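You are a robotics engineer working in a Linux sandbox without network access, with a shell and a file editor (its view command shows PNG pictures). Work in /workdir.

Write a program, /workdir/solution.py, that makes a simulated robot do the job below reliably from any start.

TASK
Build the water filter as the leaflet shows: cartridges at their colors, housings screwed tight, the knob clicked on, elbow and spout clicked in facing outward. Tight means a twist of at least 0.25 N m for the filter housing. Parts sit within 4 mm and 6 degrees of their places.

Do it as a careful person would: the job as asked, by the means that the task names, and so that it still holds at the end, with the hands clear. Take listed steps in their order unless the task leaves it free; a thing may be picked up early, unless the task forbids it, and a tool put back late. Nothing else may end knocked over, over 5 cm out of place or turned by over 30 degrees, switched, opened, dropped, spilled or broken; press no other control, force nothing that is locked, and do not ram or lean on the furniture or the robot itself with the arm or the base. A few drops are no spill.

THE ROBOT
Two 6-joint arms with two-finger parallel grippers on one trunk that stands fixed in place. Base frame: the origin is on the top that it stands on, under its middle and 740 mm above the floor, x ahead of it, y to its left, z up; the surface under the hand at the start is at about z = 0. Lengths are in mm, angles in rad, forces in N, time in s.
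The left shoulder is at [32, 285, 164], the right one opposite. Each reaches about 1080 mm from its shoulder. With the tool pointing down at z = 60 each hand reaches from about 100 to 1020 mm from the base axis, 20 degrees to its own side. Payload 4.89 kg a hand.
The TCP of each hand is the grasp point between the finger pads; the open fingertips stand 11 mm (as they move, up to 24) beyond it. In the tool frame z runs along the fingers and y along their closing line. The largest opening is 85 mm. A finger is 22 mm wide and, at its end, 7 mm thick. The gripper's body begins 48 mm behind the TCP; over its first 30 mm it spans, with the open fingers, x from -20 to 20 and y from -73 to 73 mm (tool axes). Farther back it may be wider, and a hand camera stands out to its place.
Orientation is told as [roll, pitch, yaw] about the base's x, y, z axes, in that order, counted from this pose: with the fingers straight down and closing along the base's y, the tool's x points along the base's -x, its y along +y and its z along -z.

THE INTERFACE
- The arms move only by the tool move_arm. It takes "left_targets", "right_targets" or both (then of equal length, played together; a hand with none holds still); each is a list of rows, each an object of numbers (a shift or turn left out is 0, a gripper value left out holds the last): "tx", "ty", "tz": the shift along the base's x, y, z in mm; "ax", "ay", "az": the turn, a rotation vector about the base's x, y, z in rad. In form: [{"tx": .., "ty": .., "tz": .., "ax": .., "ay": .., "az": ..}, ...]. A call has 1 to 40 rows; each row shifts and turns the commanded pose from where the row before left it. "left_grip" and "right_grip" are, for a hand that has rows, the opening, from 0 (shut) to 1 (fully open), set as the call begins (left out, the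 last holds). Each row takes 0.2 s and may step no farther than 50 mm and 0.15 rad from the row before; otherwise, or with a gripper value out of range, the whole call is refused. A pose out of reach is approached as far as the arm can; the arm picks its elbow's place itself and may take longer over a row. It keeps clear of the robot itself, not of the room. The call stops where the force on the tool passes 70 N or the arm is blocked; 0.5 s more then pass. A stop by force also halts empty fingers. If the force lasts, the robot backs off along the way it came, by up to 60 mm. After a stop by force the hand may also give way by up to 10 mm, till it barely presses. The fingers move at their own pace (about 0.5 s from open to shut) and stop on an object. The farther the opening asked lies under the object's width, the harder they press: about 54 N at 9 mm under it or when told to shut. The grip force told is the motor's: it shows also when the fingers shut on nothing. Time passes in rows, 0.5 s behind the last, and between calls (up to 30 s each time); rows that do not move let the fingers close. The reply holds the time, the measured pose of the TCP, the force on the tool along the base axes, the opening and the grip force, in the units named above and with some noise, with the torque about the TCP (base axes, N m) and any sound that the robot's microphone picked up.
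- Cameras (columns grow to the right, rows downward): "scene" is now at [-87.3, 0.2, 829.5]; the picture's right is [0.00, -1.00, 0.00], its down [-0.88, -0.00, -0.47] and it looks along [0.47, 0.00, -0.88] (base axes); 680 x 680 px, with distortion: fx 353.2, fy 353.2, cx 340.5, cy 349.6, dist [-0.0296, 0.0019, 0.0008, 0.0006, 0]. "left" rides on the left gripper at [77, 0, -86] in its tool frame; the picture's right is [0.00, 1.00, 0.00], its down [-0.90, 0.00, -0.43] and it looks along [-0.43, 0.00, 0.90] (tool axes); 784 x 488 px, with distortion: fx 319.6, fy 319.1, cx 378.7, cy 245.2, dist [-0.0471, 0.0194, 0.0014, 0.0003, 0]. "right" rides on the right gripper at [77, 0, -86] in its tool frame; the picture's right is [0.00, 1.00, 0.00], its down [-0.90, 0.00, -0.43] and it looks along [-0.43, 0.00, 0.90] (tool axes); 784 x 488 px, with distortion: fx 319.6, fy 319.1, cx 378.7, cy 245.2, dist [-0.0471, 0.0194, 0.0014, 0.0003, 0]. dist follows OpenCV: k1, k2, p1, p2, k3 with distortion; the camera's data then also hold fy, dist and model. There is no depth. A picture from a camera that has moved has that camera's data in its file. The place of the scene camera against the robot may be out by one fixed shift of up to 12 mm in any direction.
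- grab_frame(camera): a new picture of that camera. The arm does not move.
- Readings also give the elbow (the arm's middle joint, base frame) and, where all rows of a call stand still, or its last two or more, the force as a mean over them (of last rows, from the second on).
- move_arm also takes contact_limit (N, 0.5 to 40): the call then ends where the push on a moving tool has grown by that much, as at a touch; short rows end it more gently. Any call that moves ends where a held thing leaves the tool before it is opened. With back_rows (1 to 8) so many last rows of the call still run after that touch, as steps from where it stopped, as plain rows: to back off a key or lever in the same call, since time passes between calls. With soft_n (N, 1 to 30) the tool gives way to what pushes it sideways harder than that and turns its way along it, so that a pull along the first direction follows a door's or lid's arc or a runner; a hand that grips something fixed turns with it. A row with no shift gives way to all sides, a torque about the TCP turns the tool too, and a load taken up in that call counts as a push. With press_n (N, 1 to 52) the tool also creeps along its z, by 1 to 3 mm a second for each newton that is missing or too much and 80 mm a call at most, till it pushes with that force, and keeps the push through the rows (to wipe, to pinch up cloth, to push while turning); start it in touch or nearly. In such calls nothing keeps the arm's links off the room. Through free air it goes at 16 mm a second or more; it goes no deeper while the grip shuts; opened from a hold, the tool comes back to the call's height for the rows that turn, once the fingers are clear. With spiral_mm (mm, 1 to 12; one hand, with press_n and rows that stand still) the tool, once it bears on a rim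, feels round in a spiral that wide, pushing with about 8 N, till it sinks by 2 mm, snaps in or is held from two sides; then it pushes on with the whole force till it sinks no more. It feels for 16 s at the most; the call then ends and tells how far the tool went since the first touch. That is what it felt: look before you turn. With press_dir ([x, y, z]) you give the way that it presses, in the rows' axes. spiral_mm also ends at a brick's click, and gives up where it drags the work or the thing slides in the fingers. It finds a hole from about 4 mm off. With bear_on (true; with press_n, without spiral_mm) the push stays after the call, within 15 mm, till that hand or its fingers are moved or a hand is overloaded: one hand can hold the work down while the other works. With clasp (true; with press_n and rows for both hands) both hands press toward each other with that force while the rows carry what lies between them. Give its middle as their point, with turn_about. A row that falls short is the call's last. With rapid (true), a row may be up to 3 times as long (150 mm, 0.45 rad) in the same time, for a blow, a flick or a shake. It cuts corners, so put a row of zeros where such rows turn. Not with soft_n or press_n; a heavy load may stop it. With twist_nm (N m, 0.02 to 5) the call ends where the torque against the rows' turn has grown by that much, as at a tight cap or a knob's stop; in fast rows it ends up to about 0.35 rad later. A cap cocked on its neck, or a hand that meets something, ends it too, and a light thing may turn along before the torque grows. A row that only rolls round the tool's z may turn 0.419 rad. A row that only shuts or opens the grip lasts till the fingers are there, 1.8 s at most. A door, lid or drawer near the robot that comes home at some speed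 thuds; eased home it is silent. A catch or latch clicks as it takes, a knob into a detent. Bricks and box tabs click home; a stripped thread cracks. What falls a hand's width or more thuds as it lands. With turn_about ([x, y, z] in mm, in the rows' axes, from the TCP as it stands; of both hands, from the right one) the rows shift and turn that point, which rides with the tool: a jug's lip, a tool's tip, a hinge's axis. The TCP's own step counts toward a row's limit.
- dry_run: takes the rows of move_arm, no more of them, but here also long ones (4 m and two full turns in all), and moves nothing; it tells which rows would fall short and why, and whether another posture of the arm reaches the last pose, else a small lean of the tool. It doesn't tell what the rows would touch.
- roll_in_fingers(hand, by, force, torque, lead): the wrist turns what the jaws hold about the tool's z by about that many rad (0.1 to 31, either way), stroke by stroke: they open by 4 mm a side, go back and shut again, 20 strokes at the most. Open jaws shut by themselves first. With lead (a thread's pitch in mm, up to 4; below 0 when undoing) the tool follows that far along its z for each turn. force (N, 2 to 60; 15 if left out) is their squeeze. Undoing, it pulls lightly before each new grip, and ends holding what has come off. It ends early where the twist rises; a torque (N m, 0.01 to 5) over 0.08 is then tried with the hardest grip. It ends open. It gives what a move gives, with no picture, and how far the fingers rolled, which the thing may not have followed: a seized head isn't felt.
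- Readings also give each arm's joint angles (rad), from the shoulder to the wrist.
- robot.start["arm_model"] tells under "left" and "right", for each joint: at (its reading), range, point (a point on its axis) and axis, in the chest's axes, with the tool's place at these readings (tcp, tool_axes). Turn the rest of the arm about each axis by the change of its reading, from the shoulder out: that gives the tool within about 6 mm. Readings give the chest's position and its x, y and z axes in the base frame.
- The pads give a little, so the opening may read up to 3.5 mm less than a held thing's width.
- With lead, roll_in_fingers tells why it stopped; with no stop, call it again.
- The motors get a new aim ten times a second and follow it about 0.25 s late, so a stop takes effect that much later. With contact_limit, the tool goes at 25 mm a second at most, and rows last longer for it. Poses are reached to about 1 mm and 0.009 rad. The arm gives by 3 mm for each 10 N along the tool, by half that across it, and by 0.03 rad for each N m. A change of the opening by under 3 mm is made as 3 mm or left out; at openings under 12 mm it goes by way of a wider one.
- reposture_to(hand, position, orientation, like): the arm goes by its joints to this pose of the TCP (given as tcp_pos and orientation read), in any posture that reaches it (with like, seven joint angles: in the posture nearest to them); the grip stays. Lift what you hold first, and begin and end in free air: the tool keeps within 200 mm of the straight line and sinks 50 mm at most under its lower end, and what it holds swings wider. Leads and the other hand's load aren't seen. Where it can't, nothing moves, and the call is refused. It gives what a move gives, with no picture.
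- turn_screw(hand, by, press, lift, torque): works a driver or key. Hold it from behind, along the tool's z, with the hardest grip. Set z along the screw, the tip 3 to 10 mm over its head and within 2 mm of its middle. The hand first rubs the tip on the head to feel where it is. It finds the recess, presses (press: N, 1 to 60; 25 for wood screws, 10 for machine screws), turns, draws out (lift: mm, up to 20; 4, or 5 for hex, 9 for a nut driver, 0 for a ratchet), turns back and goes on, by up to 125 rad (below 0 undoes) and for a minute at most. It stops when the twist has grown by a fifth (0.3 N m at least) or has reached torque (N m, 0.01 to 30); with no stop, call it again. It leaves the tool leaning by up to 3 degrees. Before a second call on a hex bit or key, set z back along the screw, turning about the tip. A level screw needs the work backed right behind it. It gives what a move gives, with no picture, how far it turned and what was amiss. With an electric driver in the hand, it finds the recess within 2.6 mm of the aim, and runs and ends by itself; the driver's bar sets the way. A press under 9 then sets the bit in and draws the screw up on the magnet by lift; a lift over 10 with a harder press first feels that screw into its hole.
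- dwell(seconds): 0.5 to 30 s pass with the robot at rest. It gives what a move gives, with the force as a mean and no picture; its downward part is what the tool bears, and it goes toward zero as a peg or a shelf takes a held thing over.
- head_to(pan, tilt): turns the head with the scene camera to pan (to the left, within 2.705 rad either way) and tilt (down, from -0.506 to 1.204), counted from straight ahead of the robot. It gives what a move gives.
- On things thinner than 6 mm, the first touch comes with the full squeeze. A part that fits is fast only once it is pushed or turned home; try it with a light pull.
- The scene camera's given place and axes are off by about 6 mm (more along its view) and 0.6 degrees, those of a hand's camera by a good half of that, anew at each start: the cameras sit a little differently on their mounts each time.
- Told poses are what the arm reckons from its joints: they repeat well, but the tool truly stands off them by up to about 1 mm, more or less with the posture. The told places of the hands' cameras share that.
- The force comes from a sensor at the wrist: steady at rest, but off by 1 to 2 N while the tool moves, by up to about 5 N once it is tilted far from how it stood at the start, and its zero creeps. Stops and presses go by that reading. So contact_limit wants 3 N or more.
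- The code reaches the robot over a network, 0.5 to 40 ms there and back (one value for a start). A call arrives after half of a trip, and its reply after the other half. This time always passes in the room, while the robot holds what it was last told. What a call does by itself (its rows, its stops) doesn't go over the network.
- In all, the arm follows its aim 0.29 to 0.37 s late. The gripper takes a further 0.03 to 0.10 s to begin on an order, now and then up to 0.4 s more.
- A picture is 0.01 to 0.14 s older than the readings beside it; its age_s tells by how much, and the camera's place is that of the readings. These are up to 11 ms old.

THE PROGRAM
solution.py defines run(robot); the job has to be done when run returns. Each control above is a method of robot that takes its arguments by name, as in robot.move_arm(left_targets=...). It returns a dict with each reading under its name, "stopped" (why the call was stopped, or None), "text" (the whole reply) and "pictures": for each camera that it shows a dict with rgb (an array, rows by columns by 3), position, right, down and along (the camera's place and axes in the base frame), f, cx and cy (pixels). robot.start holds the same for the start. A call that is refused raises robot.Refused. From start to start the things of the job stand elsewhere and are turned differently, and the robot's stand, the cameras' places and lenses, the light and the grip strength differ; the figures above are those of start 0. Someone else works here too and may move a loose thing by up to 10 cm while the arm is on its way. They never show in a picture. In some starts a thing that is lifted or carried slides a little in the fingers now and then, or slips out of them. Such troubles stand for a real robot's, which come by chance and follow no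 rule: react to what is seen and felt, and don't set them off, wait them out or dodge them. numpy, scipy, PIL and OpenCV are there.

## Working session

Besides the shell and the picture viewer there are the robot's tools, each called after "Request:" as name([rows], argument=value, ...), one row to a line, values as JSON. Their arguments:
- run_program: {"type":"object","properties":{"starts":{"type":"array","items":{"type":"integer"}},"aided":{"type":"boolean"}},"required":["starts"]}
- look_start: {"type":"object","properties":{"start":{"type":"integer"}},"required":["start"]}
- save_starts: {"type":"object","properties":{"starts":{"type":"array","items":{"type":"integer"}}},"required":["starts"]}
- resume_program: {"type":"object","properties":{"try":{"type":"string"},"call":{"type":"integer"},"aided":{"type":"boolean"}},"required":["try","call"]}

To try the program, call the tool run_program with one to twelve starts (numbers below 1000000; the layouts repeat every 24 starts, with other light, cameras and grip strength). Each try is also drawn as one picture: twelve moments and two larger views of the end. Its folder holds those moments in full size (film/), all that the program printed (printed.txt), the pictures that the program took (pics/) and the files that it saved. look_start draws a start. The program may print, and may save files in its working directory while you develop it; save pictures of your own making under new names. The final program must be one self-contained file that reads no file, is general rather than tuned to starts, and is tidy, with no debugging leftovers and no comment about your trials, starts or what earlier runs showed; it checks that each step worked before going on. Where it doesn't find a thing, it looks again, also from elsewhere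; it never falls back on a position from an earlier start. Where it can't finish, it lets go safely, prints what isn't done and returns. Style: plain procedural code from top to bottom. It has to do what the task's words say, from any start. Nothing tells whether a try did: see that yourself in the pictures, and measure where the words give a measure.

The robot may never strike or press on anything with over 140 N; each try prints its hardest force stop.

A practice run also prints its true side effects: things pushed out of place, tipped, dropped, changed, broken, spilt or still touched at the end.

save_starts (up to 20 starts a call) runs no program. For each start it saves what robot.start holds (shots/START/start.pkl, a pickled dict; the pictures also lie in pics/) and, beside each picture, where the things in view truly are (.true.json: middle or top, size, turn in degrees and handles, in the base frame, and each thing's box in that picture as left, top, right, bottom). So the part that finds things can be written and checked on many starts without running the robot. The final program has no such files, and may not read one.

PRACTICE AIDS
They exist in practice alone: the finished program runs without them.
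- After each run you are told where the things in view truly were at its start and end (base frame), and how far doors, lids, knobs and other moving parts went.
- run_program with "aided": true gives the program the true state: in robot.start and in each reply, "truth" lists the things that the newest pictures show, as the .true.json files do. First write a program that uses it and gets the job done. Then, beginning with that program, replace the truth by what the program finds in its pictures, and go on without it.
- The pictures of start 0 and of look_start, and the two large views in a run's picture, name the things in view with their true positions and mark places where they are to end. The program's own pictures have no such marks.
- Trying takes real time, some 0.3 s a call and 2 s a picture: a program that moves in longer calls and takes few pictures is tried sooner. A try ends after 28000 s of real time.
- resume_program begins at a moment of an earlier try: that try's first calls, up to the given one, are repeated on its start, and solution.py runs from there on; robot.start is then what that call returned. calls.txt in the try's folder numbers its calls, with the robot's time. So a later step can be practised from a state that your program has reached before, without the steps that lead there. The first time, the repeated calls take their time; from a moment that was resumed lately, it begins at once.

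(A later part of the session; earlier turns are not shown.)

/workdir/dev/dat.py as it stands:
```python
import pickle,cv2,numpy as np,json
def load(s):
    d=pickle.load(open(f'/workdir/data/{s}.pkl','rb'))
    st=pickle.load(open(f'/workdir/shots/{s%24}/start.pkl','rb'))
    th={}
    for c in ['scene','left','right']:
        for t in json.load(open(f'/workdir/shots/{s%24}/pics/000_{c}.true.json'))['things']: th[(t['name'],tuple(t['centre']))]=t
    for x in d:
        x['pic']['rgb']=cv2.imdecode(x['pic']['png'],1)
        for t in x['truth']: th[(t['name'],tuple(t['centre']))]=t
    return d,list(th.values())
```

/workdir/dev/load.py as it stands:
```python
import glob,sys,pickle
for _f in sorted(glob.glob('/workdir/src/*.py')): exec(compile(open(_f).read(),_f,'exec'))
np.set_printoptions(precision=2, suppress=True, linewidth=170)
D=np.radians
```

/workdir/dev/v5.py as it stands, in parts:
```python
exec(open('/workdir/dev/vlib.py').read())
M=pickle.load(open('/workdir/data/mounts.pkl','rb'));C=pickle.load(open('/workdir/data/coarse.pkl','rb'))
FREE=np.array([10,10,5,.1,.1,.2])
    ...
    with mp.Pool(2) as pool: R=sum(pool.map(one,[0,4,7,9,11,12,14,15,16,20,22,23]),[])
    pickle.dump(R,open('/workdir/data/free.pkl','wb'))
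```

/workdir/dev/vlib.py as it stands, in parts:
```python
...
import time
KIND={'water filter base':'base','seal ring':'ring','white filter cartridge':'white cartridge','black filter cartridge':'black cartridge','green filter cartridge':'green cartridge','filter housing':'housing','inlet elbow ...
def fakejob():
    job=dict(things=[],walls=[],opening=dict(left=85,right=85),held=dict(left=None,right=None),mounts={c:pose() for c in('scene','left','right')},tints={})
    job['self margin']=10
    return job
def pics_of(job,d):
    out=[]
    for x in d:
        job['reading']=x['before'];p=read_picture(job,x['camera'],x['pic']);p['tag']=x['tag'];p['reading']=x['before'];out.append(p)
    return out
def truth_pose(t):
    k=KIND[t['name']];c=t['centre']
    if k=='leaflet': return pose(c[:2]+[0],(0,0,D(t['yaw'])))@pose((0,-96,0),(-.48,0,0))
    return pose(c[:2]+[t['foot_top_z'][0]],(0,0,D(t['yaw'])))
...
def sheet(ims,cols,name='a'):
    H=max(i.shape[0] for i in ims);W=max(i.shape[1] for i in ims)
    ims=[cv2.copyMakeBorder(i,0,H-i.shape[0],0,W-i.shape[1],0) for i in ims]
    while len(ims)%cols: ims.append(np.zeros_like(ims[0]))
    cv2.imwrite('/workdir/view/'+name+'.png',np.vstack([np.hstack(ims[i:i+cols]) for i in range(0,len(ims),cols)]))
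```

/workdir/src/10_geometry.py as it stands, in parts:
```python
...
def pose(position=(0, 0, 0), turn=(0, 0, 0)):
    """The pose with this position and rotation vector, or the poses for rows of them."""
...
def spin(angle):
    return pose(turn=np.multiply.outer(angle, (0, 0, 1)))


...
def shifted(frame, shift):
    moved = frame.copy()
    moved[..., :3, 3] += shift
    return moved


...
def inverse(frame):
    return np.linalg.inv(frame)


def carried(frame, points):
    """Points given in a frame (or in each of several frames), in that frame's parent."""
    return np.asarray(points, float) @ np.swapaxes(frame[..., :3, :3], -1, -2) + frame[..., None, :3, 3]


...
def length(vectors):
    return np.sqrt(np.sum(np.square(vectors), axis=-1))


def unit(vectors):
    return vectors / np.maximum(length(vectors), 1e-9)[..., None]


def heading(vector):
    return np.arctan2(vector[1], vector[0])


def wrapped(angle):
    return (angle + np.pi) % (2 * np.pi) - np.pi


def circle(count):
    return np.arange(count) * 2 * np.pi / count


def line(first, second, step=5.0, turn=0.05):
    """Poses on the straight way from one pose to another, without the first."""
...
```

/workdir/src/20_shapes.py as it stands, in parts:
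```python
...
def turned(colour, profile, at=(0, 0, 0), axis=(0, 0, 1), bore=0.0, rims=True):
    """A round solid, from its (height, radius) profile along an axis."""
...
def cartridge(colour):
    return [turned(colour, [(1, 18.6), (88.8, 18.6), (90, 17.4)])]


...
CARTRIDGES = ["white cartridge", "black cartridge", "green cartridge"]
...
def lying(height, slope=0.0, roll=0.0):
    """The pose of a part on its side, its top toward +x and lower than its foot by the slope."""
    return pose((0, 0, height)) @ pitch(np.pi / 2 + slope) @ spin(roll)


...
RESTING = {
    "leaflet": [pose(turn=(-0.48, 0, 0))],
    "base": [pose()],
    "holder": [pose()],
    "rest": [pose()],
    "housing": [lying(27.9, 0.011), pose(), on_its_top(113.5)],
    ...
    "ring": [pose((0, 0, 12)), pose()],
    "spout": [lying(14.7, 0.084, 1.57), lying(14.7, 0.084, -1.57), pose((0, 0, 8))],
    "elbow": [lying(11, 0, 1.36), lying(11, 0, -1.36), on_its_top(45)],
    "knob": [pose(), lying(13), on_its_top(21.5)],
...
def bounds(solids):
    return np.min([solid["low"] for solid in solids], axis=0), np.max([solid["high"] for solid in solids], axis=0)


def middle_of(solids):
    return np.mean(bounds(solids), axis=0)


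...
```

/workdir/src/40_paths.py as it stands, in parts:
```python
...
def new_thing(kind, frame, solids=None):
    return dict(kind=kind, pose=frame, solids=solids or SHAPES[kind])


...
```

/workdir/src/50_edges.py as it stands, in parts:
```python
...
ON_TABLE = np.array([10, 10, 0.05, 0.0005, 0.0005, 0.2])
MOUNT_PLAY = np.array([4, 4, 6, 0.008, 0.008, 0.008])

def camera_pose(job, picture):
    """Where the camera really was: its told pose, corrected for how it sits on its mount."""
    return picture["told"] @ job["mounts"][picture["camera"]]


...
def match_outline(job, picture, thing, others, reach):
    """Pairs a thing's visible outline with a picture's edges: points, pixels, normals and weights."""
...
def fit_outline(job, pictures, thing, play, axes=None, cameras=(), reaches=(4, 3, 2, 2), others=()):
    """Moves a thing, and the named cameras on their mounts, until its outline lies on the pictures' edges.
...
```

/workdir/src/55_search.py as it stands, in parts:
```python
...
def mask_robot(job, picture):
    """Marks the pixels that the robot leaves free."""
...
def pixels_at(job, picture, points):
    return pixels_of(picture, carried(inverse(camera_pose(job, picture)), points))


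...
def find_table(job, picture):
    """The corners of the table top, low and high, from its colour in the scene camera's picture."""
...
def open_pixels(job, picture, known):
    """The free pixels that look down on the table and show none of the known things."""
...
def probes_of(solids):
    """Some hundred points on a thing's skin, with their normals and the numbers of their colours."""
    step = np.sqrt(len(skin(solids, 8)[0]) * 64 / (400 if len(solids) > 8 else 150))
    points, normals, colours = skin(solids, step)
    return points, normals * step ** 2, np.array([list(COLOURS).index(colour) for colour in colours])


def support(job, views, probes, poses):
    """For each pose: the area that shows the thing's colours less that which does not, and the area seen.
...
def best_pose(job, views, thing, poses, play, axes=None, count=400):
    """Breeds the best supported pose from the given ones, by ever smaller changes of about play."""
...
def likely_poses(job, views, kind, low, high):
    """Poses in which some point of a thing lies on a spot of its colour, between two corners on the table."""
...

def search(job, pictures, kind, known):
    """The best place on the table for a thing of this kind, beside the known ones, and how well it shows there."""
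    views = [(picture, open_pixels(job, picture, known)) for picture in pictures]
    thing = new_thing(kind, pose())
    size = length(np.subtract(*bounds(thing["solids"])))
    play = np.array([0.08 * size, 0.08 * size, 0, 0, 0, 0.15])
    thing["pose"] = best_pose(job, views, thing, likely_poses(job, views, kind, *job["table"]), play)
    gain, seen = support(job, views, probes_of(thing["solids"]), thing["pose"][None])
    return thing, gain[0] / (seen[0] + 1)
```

View /workdir/view/a.png

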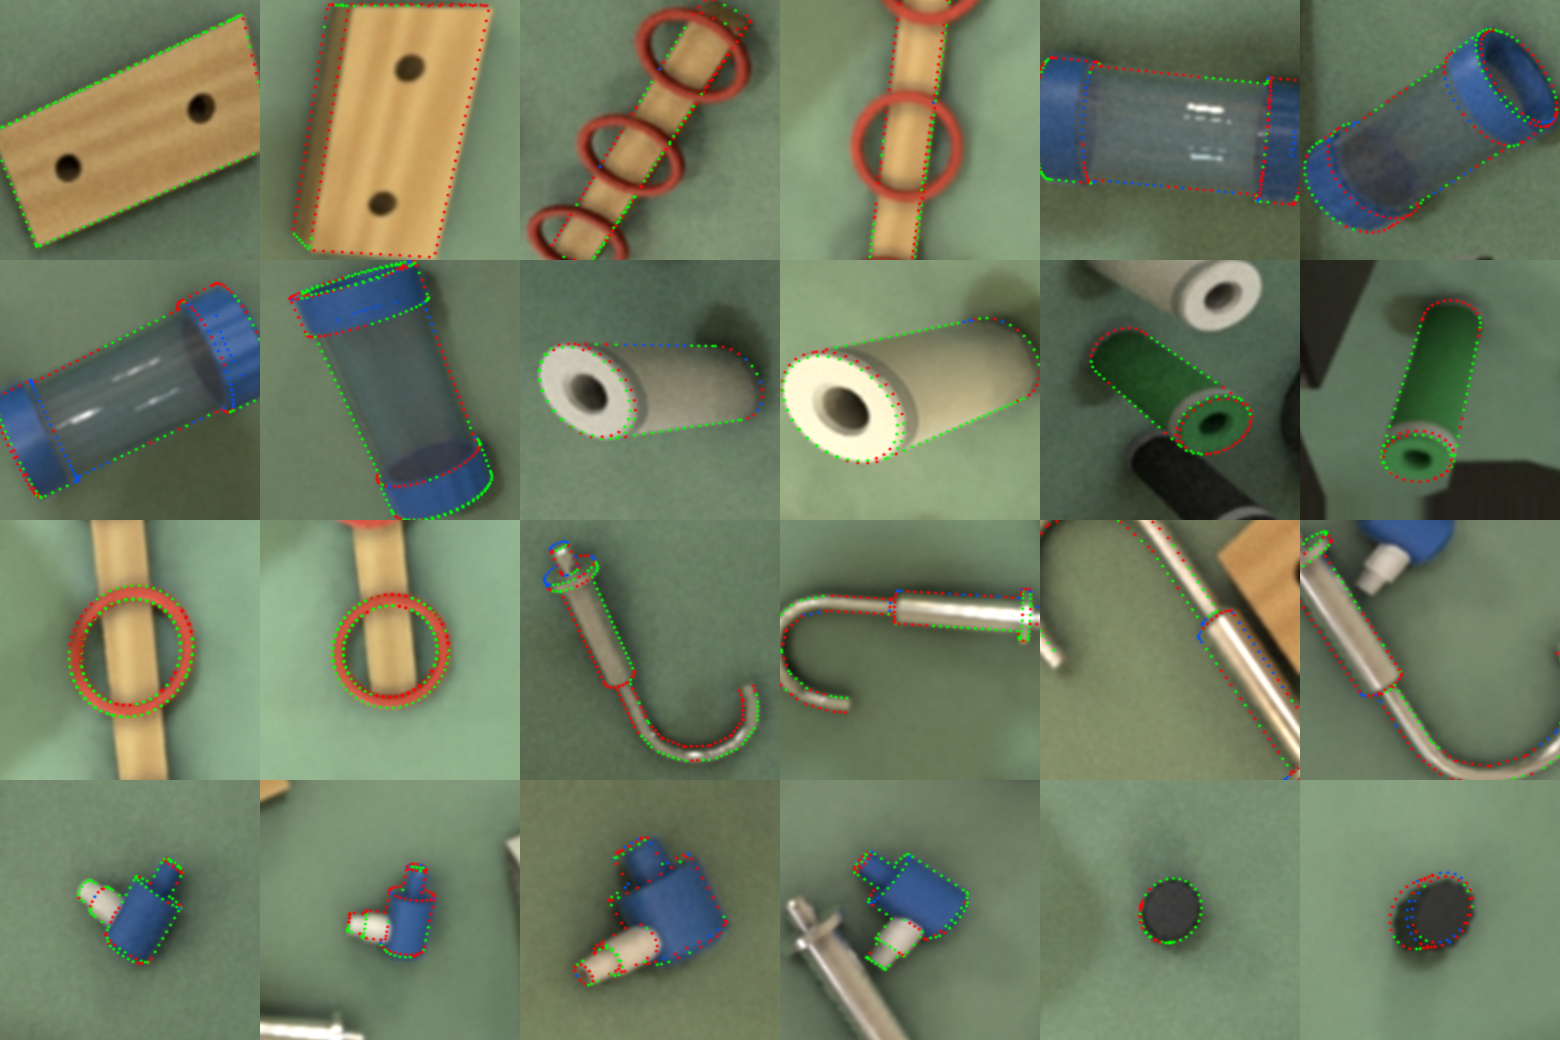

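```bash
cd /workdir && cat > dev/v7.py <<'EOF'
exec(open('/workdir/dev/vlib.py').read())
M=pickle.load(open('/workdir/data/mounts.pkl','rb'));R=pickle.load(open('/workdir/data/free.pkl','rb'))
ims=[]
for s in (0,4,7,9,14,15,16,22):
    d,th=load(s);job=fakejob();job['mounts']=M[s][0];P=pics_of(job,d)
    for k in ('white cartridge','green cartridge'):
        tr=[x for x in R if x[0]==s and x[1]==k][0][4];t=new_thing(k,truth_pose(tr))
        p=max(P[1:],key=lambda p:len(match_outline(job,p,t,[],2)[0]))
        fit_outline(job,[p],t,ON_TABLE);eye=camera_pose(job,p)[:3,3]-t['pose'][:3,3];a=heading(eye)
        z,an=np.meshgrid(np.arange(100,-10,-.25),a+np.linspace(-1,1,80),indexing='ij')
        W=t['pose'][:3,3]+np.stack([18.6*np.cos(an),18.6*np.sin(an),z],-1)
        im=cv2.remap(p['smooth'],pixels_at(job,p,W).astype(np.float32),None,cv2.INTER_CUBIC)
        x,y=np.meshgrid(np.arange(-20,20,.25),np.arange(-20,20,.25));W=t['pose'][:3,3]+np.stack([x,y,90+0*x],-1)
        top=cv2.remap(p['smooth'],pixels_at(job,p,W).astype(np.float32),None,cv2.INTER_CUBIC)
        im=np.vstack([np.hstack([im,im*0]),top]);im=np.clip(im[:,:,::-1]*1.3,0,255).astype(np.uint8).copy()
        for h in range(0,100,10): cv2.line(im,(80,400-4*h),(95,400-4*h),(255,255,255));cv2.putText(im,str(h),(100,404-4*h),0,.4,(255,255,255))
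        cv2.circle(im,(80,520),28,(0,0,255));ims.append(im)
sheet(ims[:10],10)
EOF
python3 dev/v7.py
```

```text
(no output)
```

View /workdir/view/a.png

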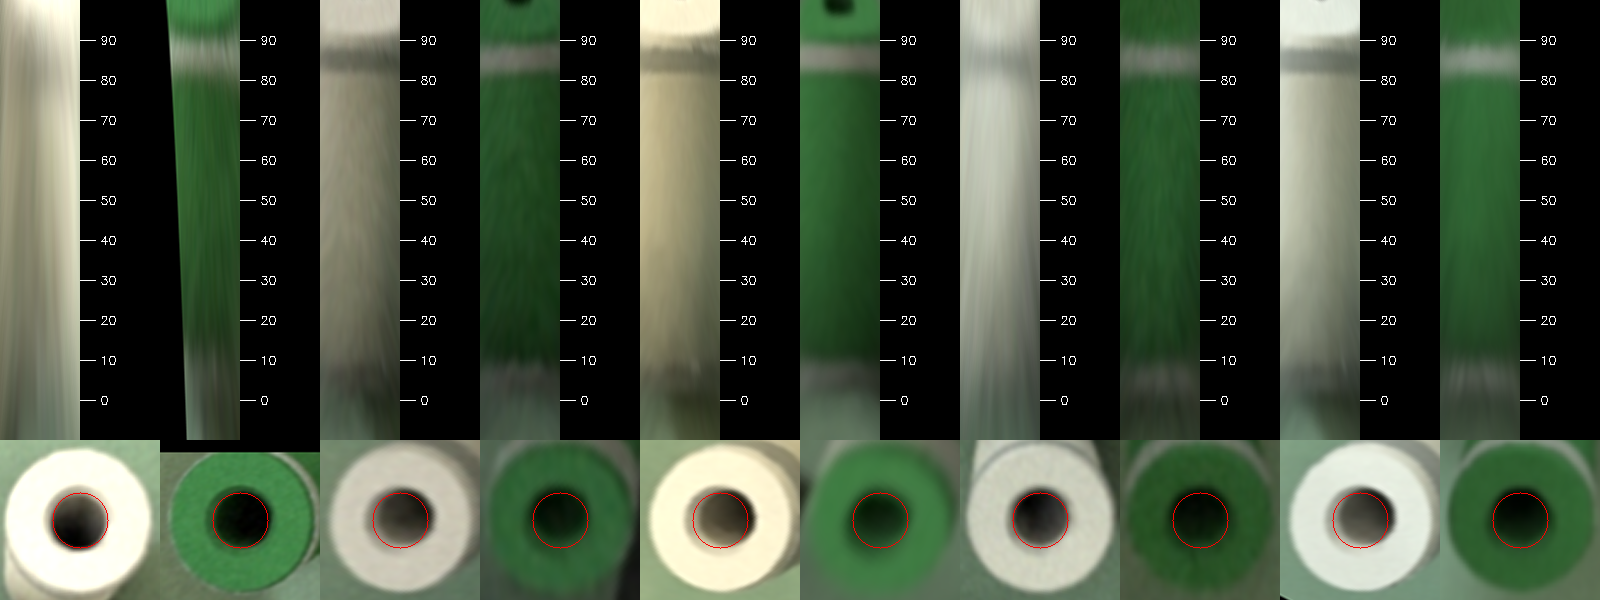

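```bash
cd /workdir && python3 - <<'EOF'
p='/workdir/src/20_shapes.py'
s=open(p).read()
s=s.replace('''    return [turned(colour, [(1, 18.6), (88.8, 18.6), (90, 17.4)])]
''','''    return [turned(colour, [(0.2, 17.9), (89.8, 17.9)], bore=8.2),
            turned("grey", [(2, 18.5), (8, 18.5)]), turned("grey", [(82, 18.5), (88, 18.5)])]
''')
s=s.replace('[pose(turn=(-0.48, 0, 0))]','[pose((0, 0, 4.7), (-0.524, 0, 0))]')
s=s.replace('lying(14.7, 0.084, 1.57), lying(14.7, 0.084, -1.57)','lying(14.7, 0.085, 1.645), lying(14.7, 0.085, -1.645)')
s=s.replace('lying(11, 0, 1.36), lying(11, 0, -1.36)','lying(11, 0, 1.37), lying(11, 0, -1.37)')
open(p,'w').write(s)
p='/workdir/src/55_search.py'
s=open(p).read()
s=s[:s.index("def search(job")]
s+='''def quality(job, views, thing):
    """How well a thing's colours show where it is thought to be, from -1 to 1, and the area seen."""
    gain, seen = support(job, views, probes_of(thing["solids"]), thing["pose"][None])
    return gain[0] / (seen[0] + 1), seen[0]


def edge_share(job, pictures, thing, known):
    """The share of a thing's outline that meets edges, when it is fitted to each picture by itself."""
    return np.mean([fit_outline(job, [picture], dict(thing), ON_TABLE, reaches=(3, 2), others=known) for picture in pictures])


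def find_thing(job, pictures, kind, known):
    """Searches the table for a thing of this kind, beside the known ones. None if there is none."""
    views = [(picture, open_pixels(job, picture, known)) for picture in pictures]
    thing = new_thing(kind, pose())
    probes, middle = probes_of(thing["solids"]), middle_of(thing["solids"])
    play = np.array([0.08, 0.08, 0, 0, 0, 0]) * length(np.subtract(*bounds(thing["solids"]))) + (0, 0, 0, 0, 0, 0.15)
    thing["pose"] = best_pose(job, views, thing, likely_poses(job, views, kind, *job["table"]), play)
    views = sorted(views, key=lambda view: -quality(job, [view], thing)[1])[:6]
    pictures = [picture for picture, _ in views]

    # Colours tell the ways of resting and the two ends of a thing apart only roughly; edges decide.
    spot, choices = pose(carried(thing["pose"], middle)[0] * (1, 1, 0)), []
    for rank, way in enumerate(RESTING[kind]):
        centred = shifted(way, carried(way, middle)[0] * (-1, -1, 0))
        first = best_pose(job, views, thing, spot @ spin(circle(36)) @ centred, play / 2, count=150)
        pivot = pose(carried(first, middle)[0])
        for frame in first, best_pose(job, views, thing, (pivot @ spin(np.pi) @ inverse(pivot) @ first)[None], play / 8, count=50):
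            choices.append((support(job, views, probes, frame[None])[0][0], rank, new_thing(kind, frame)))
    gain = max(choice[0] for choice in choices)
    if gain <= 0:
        return None
    thing = max((choice for choice in choices if choice[0] >= 0.8 * gain),
                key=lambda choice: choice[0] / gain - 0.03 * choice[1] + edge_share(job, pictures[:4], choice[2], known))[2]

    # A part may also lean on something.
    play = ON_TABLE
    if kind in GRIPS and len(pictures) > 2:
        leaning = best_pose(job, views, thing, thing["pose"][None], np.array([5, 5, 6, 0.12, 0.12, 0.05]))
        if support(job, views, probes, leaning[None])[0][0] > 1.3 * gain:
            thing["pose"], play = leaning, ANY_WAY
    fit_outline(job, pictures, thing, play, reaches=(5, 3, 2), others=known)
    return thing if quality(job, views, thing)[0] > 0.1 else None


def calibrate(job, pictures, base):
    """Learns from pictures of the base how the cameras sit on their mounts. Tells whether all of them agree."""
    views = [(picture, open_pixels(job, picture, [])) for picture in pictures]
    base["pose"] = best_pose(job, views, base, base["pose"][None], np.array([10, 10, 0, 0, 0, 0.03]))
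    cameras = sorted({picture["camera"] for picture in pictures})
    shares = fit_outline(job, pictures, base, ON_TABLE, cameras=cameras, reaches=(14, 10, 8, 6, 4, 3, 2, 2))
    for picture in pictures:
        mask_robot(job, picture)
    return shares
'''
open(p,'w').write(s)
p='/workdir/src/50_edges.py'
s=open(p).read()
s=s.replace("MOUNT_PLAY =","ANY_WAY = np.array([10, 10, 10, 0.2, 0.2, 0.2])\nMOUNT_PLAY =")
open(p,'w').write(s)
EOF
sed -i 's/pose((0,-96,0),(-.48,0,0))/pose((0,-96,4.7),(-.524,0,0))/' dev/vlib.py
cat > dev/v4.py <<'EOF'
exec(open('/workdir/dev/vlib.py').read())
GRIPS=globals().get('GRIPS',['housing','ring','spout','elbow','knob']+CARTRIDGES)
ORDER=['holder','rest']+['housing']*3+CARTRIDGES+['ring']*3+['spout','elbow','knob']
def one(s):
    d,th=load(s);job=fakejob();t0=time.time();P=pics_of(job,d);t1=time.time()
    job['table']=find_table(job,P[0]);out=[];known=[]
    leaf=find_thing(job,P[:1],'leaflet',[]);base=find_thing(job,P[:1],'base',[leaf]);b0=base['pose']
    sh=calibrate(job,[p for p in P if p['tag']=='cal'],base)
    s2=fit_outline(job,P[:1],base,ON_TABLE*1e-4,cameras=['scene'],reaches=(10,8,5,3,2,2))
    for p in P: mask_robot(job,p)
    fit_outline(job,P,leaf,ON_TABLE,reaches=(10,6,4,2))
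    known=[leaf,base]
    for k in ORDER:
        t=find_thing(job,P,k,known)
        if t is None: out.append(k+' MISSING')
        else: known.append(t)
    for t in known:
        k=t['kind'];c=carried(t['pose'],middle_of(t['solids']) if k!='leaflet' else (0,1,0))[0]
        if k=='leaflet': c+=96*unit(t['pose'][:3,1]*(1,1,0))
        e,tr=min(((length(c[:2]-x['centre'][:2]),x) for x in th if KIND[x['name']]==k),key=lambda a:a[0])
        tilt=np.degrees(np.arccos(t['pose'][2,2]));f=''
        if k!='leaflet' and abs(tilt-tr['tilt'])>2: f+=' TILT%.0f/%d'%(tilt,tr['tilt'])
        if k in('base','spout','elbow'):
            dy=np.degrees(wrapped(heading(t['pose'][:3,0])-D(tr['yaw'])-np.pi*(k=='elbow')))
            if abs(dy)>3: f+=' YAW%.0f'%dy
        if k=='housing' and tr['tilt']: f+='+-'[int(np.cos(heading(t['pose'][:3,2])-D(tr['yaw']))<0)]
        out.append('%s%.0f%s'%(k[:2],e,f))
    return s,'%d %.0fs cal %.2f %.2f | '%(s,time.time()-t1,sh.min(),s2[0])+' '.join(out),(job['mounts'],known,job['table'])
if __name__=='__main__':
    import multiprocessing as mp,os
    f='/workdir/data/found.pkl';R=pickle.load(open(f,'rb')) if os.path.exists(f) else {}
    with mp.Pool(2) as pool:
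        for s,txt,known in pool.imap(one,list(map(int,sys.argv[1:])) or range(24)): print(txt,flush=True);R[s]=known
    pickle.dump(R,open(f,'wb'))
EOF
OMP_NUM_THREADS=1 python3 dev/v4.py
```

```text
0 27s cal 0.66 0.71 | le8 ba0 ho0 re2 ho1+ ho2- ho1+ wh1 bl1 gr1 ri1 ri1 ri0 sp1 el1 kn0
1 28s cal 0.55 0.64 | le2 ba1 ho1 re3 ho2+ ho2+ ho1 wh2 bl1 gr1 ri1 ri1 ri1 sp576 YAW-121 el2 kn1
2 27s cal 0.56 0.71 | le1 ba0 ho0 re2 ho1+ ho0+ ho1 wh0 bl1 gr1 ri1 ri1 ri0 sp1135 YAW133 el1 kn1
3 27s cal 0.65 0.75 | le0 ba0 ho1 re1 ho0- ho0+ ho0+ wh0 bl0 gr1 ri1 ri1 ri1 sp548 YAW56 el0 kn0 TILT180/0
4 27s cal 0.62 0.73 | le0 ba1 ho0 re1 ho0+ ho1+ ho1+ wh1 bl1 gr1 ri1 ri1 ri1 sp1 el1 kn0 TILT180/0
5 27s cal 0.63 0.65 | le1 ba1 ho2 re2 ho1 ho2+ ho2+ wh2 bl674 TILT90/0 gr1 ri2 ri2 ri3 sp175 YAW40 el2 kn2
6 27s cal 0.56 0.74 | le1 ba1 ho1 re5 ho0+ ho3- ho1+ wh1 bl1 gr1 ri0 ri1 ri1 sp2 el1 kn1
7 27s cal 0.58 0.75 | le18 ba1 ho1 re1 ho0+ ho2+ ho1+ wh1 bl1 gr2 ri1 ri1 ri1 sp571 YAW-68 el2 kn3 TILT180/0
8 28s cal 0.63 0.67 | le33 ba0 ho1 re2 ho1+ ho2- ho2+ wh600 TILT90/0 bl1 gr1 ri1 ri2 ri1 sp498 YAW54 el1 kn1
9 28s cal 0.21 0.64 | le11 ba1 ho1 re4 ho1+ ho1+ ho2 wh1 bl0 gr5 ri3 ri4 ri5 sp548 YAW74 el2 kn2
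10 28s cal 0.57 0.68 | le1 ba1 ho1 re1 ho1 ho1 ho1+ wh1 bl1 gr1 ri0 ri1 ri1 sp1 el0 kn0
11 27s cal 0.58 0.71 | le0 ba1 ho1 re5 ho1 ho1+ ho1 wh1 bl1 gr1 ri1 ri1 ri1 sp329 YAW44 el1 kn1
12 29s cal 0.65 0.70 | le3 ba1 ho2 re5 ho3+ ho1+ ho1 wh3 bl4 gr3 ri3 ri5 ri5 sp658 YAW-156 el2 kn3
13 28s cal 0.64 0.72 | le1 ba0 ho0 re1 ho1+ ho0+ ho2+ wh1 bl1 gr1 ri1 ri1 ri2 sp536 YAW65 el1 kn2 TILT180/0
14 27s cal 0.52 0.74 | le1 ba1 ho1 re4 ho1+ ho2+ ho1 wh1 bl1 gr2 ri1 ri1 ri2 sp1 el2 kn1
15 27s cal 0.62 0.72 | le33 ba1 ho1 re7 ho1+ ho1+ ho1+ wh1 bl1 gr1 ri1 ri1 ri0 sp311 YAW33 el1 kn0
16 26s cal 0.62 0.74 | le9 ba1 ho1 re1 ho1+ ho0+ ho1+ wh0 bl0 gr0 ri1 ri1 ri1 sp530 YAW-167 el1 kn2 TILT180/0
17 26s cal 0.60 0.73 | le2 ba0 ho1 re4 ho1+ ho1+ ho1 wh1 bl0 gr1 ri2 ri1 ri2 sp2 el1 kn2
18 26s cal 0.68 0.65 | le4 ba1 ho2 re6 ho0+ ho1+ ho1 wh1 bl1 gr1 ri1 ri1 ri1 sp239 TILT95/0 YAW-174 el2 kn2 TILT180/0
19 26s cal 0.67 0.69 | le8 ba1 ho2 re2 ho1+ ho1+ ho1+ wh0 bl1 gr1 ri2 ri2 ri3 sp1 el2 kn2
20 25s cal 0.59 0.57 | le1 ba0 ho1 re7 ho0+ ho1+ ho1+ wh1 bl1 gr1 ri1 ri2 ri2 sp1 el0 kn1
21 25s cal 0.54 0.74 | le2 ba0 ho2 re6 ho1+ ho0+ ho1+ wh2 bl1 gr3 ri2 ri2 ri2 sp2 el2 kn2 TILT180/0
22 26s cal 0.58 0.75 | black cartridge MISSING le3 ba1 ho2 re4 ho2- ho4+ ho2+ wh2 gr2 ri0 ri3 ri1 sp4 el3 kn3
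23 25s cal 0.51 0.67 | le2 ba1 ho1 re1 ho1+ ho1+ ho2+ wh2 bl1 gr2 ri1 ri1 ri1 sp0 el2 kn0 TILT180/0
```

```bash
cd /workdir && ls -la . src dev view | head -150
```

```text
.:
total 72
drwxr-xr-x 10 agent agent  4096 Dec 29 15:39 .
drwxr-xr-x 22 root  root   4096 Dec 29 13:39 ..
drwxr-xr-x  2 agent agent  4096 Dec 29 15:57 data
drwxr-xr-x  2 agent agent  4096 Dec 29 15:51 dev
drwxr-xr-x  2 agent agent  4096 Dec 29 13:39 pics
drwxr-xr-x 57 agent agent  4096 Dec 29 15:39 runs
drwxr-xr-x 26 agent agent  4096 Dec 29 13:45 shots
-rw-r--r--  1 agent agent 27823 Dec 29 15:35 solution.py
drwxr-xr-x  2 agent agent  4096 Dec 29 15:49 src
drwxr-xr-x  3 agent agent  4096 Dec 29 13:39 start0
drwxr-xr-x  2 agent agent  4096 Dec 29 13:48 view

dev:
total 136
drwxr-xr-x  2 agent agent 4096 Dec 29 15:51 .
drwxr-xr-x 10 agent agent 4096 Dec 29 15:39 ..
-rw-r--r--  1 agent agent 1495 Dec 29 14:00 basefit.pkl
-rw-r--r--  1 agent agent 1288 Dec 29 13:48 cam.py
-rw-r--r--  1 agent agent  517 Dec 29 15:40 dat.py
-rw-r--r--  1 agent agent 5921 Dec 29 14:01 fit0.py
-rw-r--r--  1 agent agent  190 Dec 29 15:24 load.py
-rw-r--r--  1 agent agent   49 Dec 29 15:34 mk.sh
-rw-r--r--  1 agent agent  828 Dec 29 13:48 mont.py
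-rw-r--r--  1 agent agent  677 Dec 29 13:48 t1.py
-rw-r--r--  1 agent agent  777 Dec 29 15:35 t10.py
-rw-r--r--  1 agent agent 1419 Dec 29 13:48 t2.py
-rw-r--r--  1 agent agent  715 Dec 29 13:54 t3.py
-rw-r--r--  1 agent agent 1663 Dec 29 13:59 t4.py
-rw-r--r--  1 agent agent 1177 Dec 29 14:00 t5.py
-rw-r--r--  1 agent agent 3643 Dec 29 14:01 t6.py
-rw-r--r--  1 agent agent  657 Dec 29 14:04 t7.py
-rw-r--r--  1 agent agent  405 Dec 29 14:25 t8.py
-rw-r--r--  1 agent agent 1724 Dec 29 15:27 t9.py
-rw-r--r--  1 agent agent  523 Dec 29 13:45 tab.py
-rw-r--r--  1 agent agent  911 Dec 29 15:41 v1.py
-rw-r--r--  1 agent agent 1575 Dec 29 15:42 v2.py
-rw-r--r--  1 agent agent 1467 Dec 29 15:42 v3.py
-rw-r--r--  1 agent agent 2051 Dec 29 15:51 v4.py
-rw-r--r--  1 agent agent 1196 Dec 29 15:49 v5.py
-rw-r--r--  1 agent agent  778 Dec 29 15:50 v6.py
-rw-r--r--  1 agent agent 1354 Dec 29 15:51 v7.py
-rw-r--r--  1 agent agent 2266 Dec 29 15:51 vlib.py
-rw-r--r--  1 agent agent 1329 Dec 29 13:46 x1.py
-rw-r--r--  1 agent agent 1560 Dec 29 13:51 x2.py
-rw-r--r--  1 agent agent 1331 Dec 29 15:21 x3.py
-rw-r--r--  1 agent agent 2771 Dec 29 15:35 x4.py
-rw-r--r--  1 agent agent 3749 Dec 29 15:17 xlib.py

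src:
total 64
drwxr-xr-x  2 agent agent  4096 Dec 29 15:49 .
drwxr-xr-x 10 agent agent  4096 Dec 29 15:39 ..
-rw-r--r--  1 agent agent  2589 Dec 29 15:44 10_geometry.py
-rw-r--r--  1 agent agent  7871 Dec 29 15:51 20_shapes.py
-rw-r--r--  1 agent agent  5856 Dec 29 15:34 30_arm.py
-rw-r--r--  1 agent agent 10040 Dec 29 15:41 40_paths.py
-rw-r--r--  1 agent agent  7932 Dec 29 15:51 50_edges.py
-rw-r--r--  1 agent agent 12450 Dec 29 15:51 55_search.py

view:
total 18332
drwxr-xr-x  2 agent agent    4096 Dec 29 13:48 .
drwxr-xr-x 10 agent agent    4096 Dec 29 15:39 ..
-rw-r--r--  1 agent agent  673277 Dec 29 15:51 a.png
-rw-r--r--  1 agent agent 2902061 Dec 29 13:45 all0.png
-rw-r--r--  1 agent agent 2687722 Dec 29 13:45 all1.png
-rw-r--r--  1 agent agent 3086261 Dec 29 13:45 all2.png
-rw-r--r--  1 agent agent 2806411 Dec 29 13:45 all3.png
-rw-r--r--  1 agent agent 2968298 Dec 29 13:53 b.png
-rw-r--r--  1 agent agent 3621061 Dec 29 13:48 c.png
```

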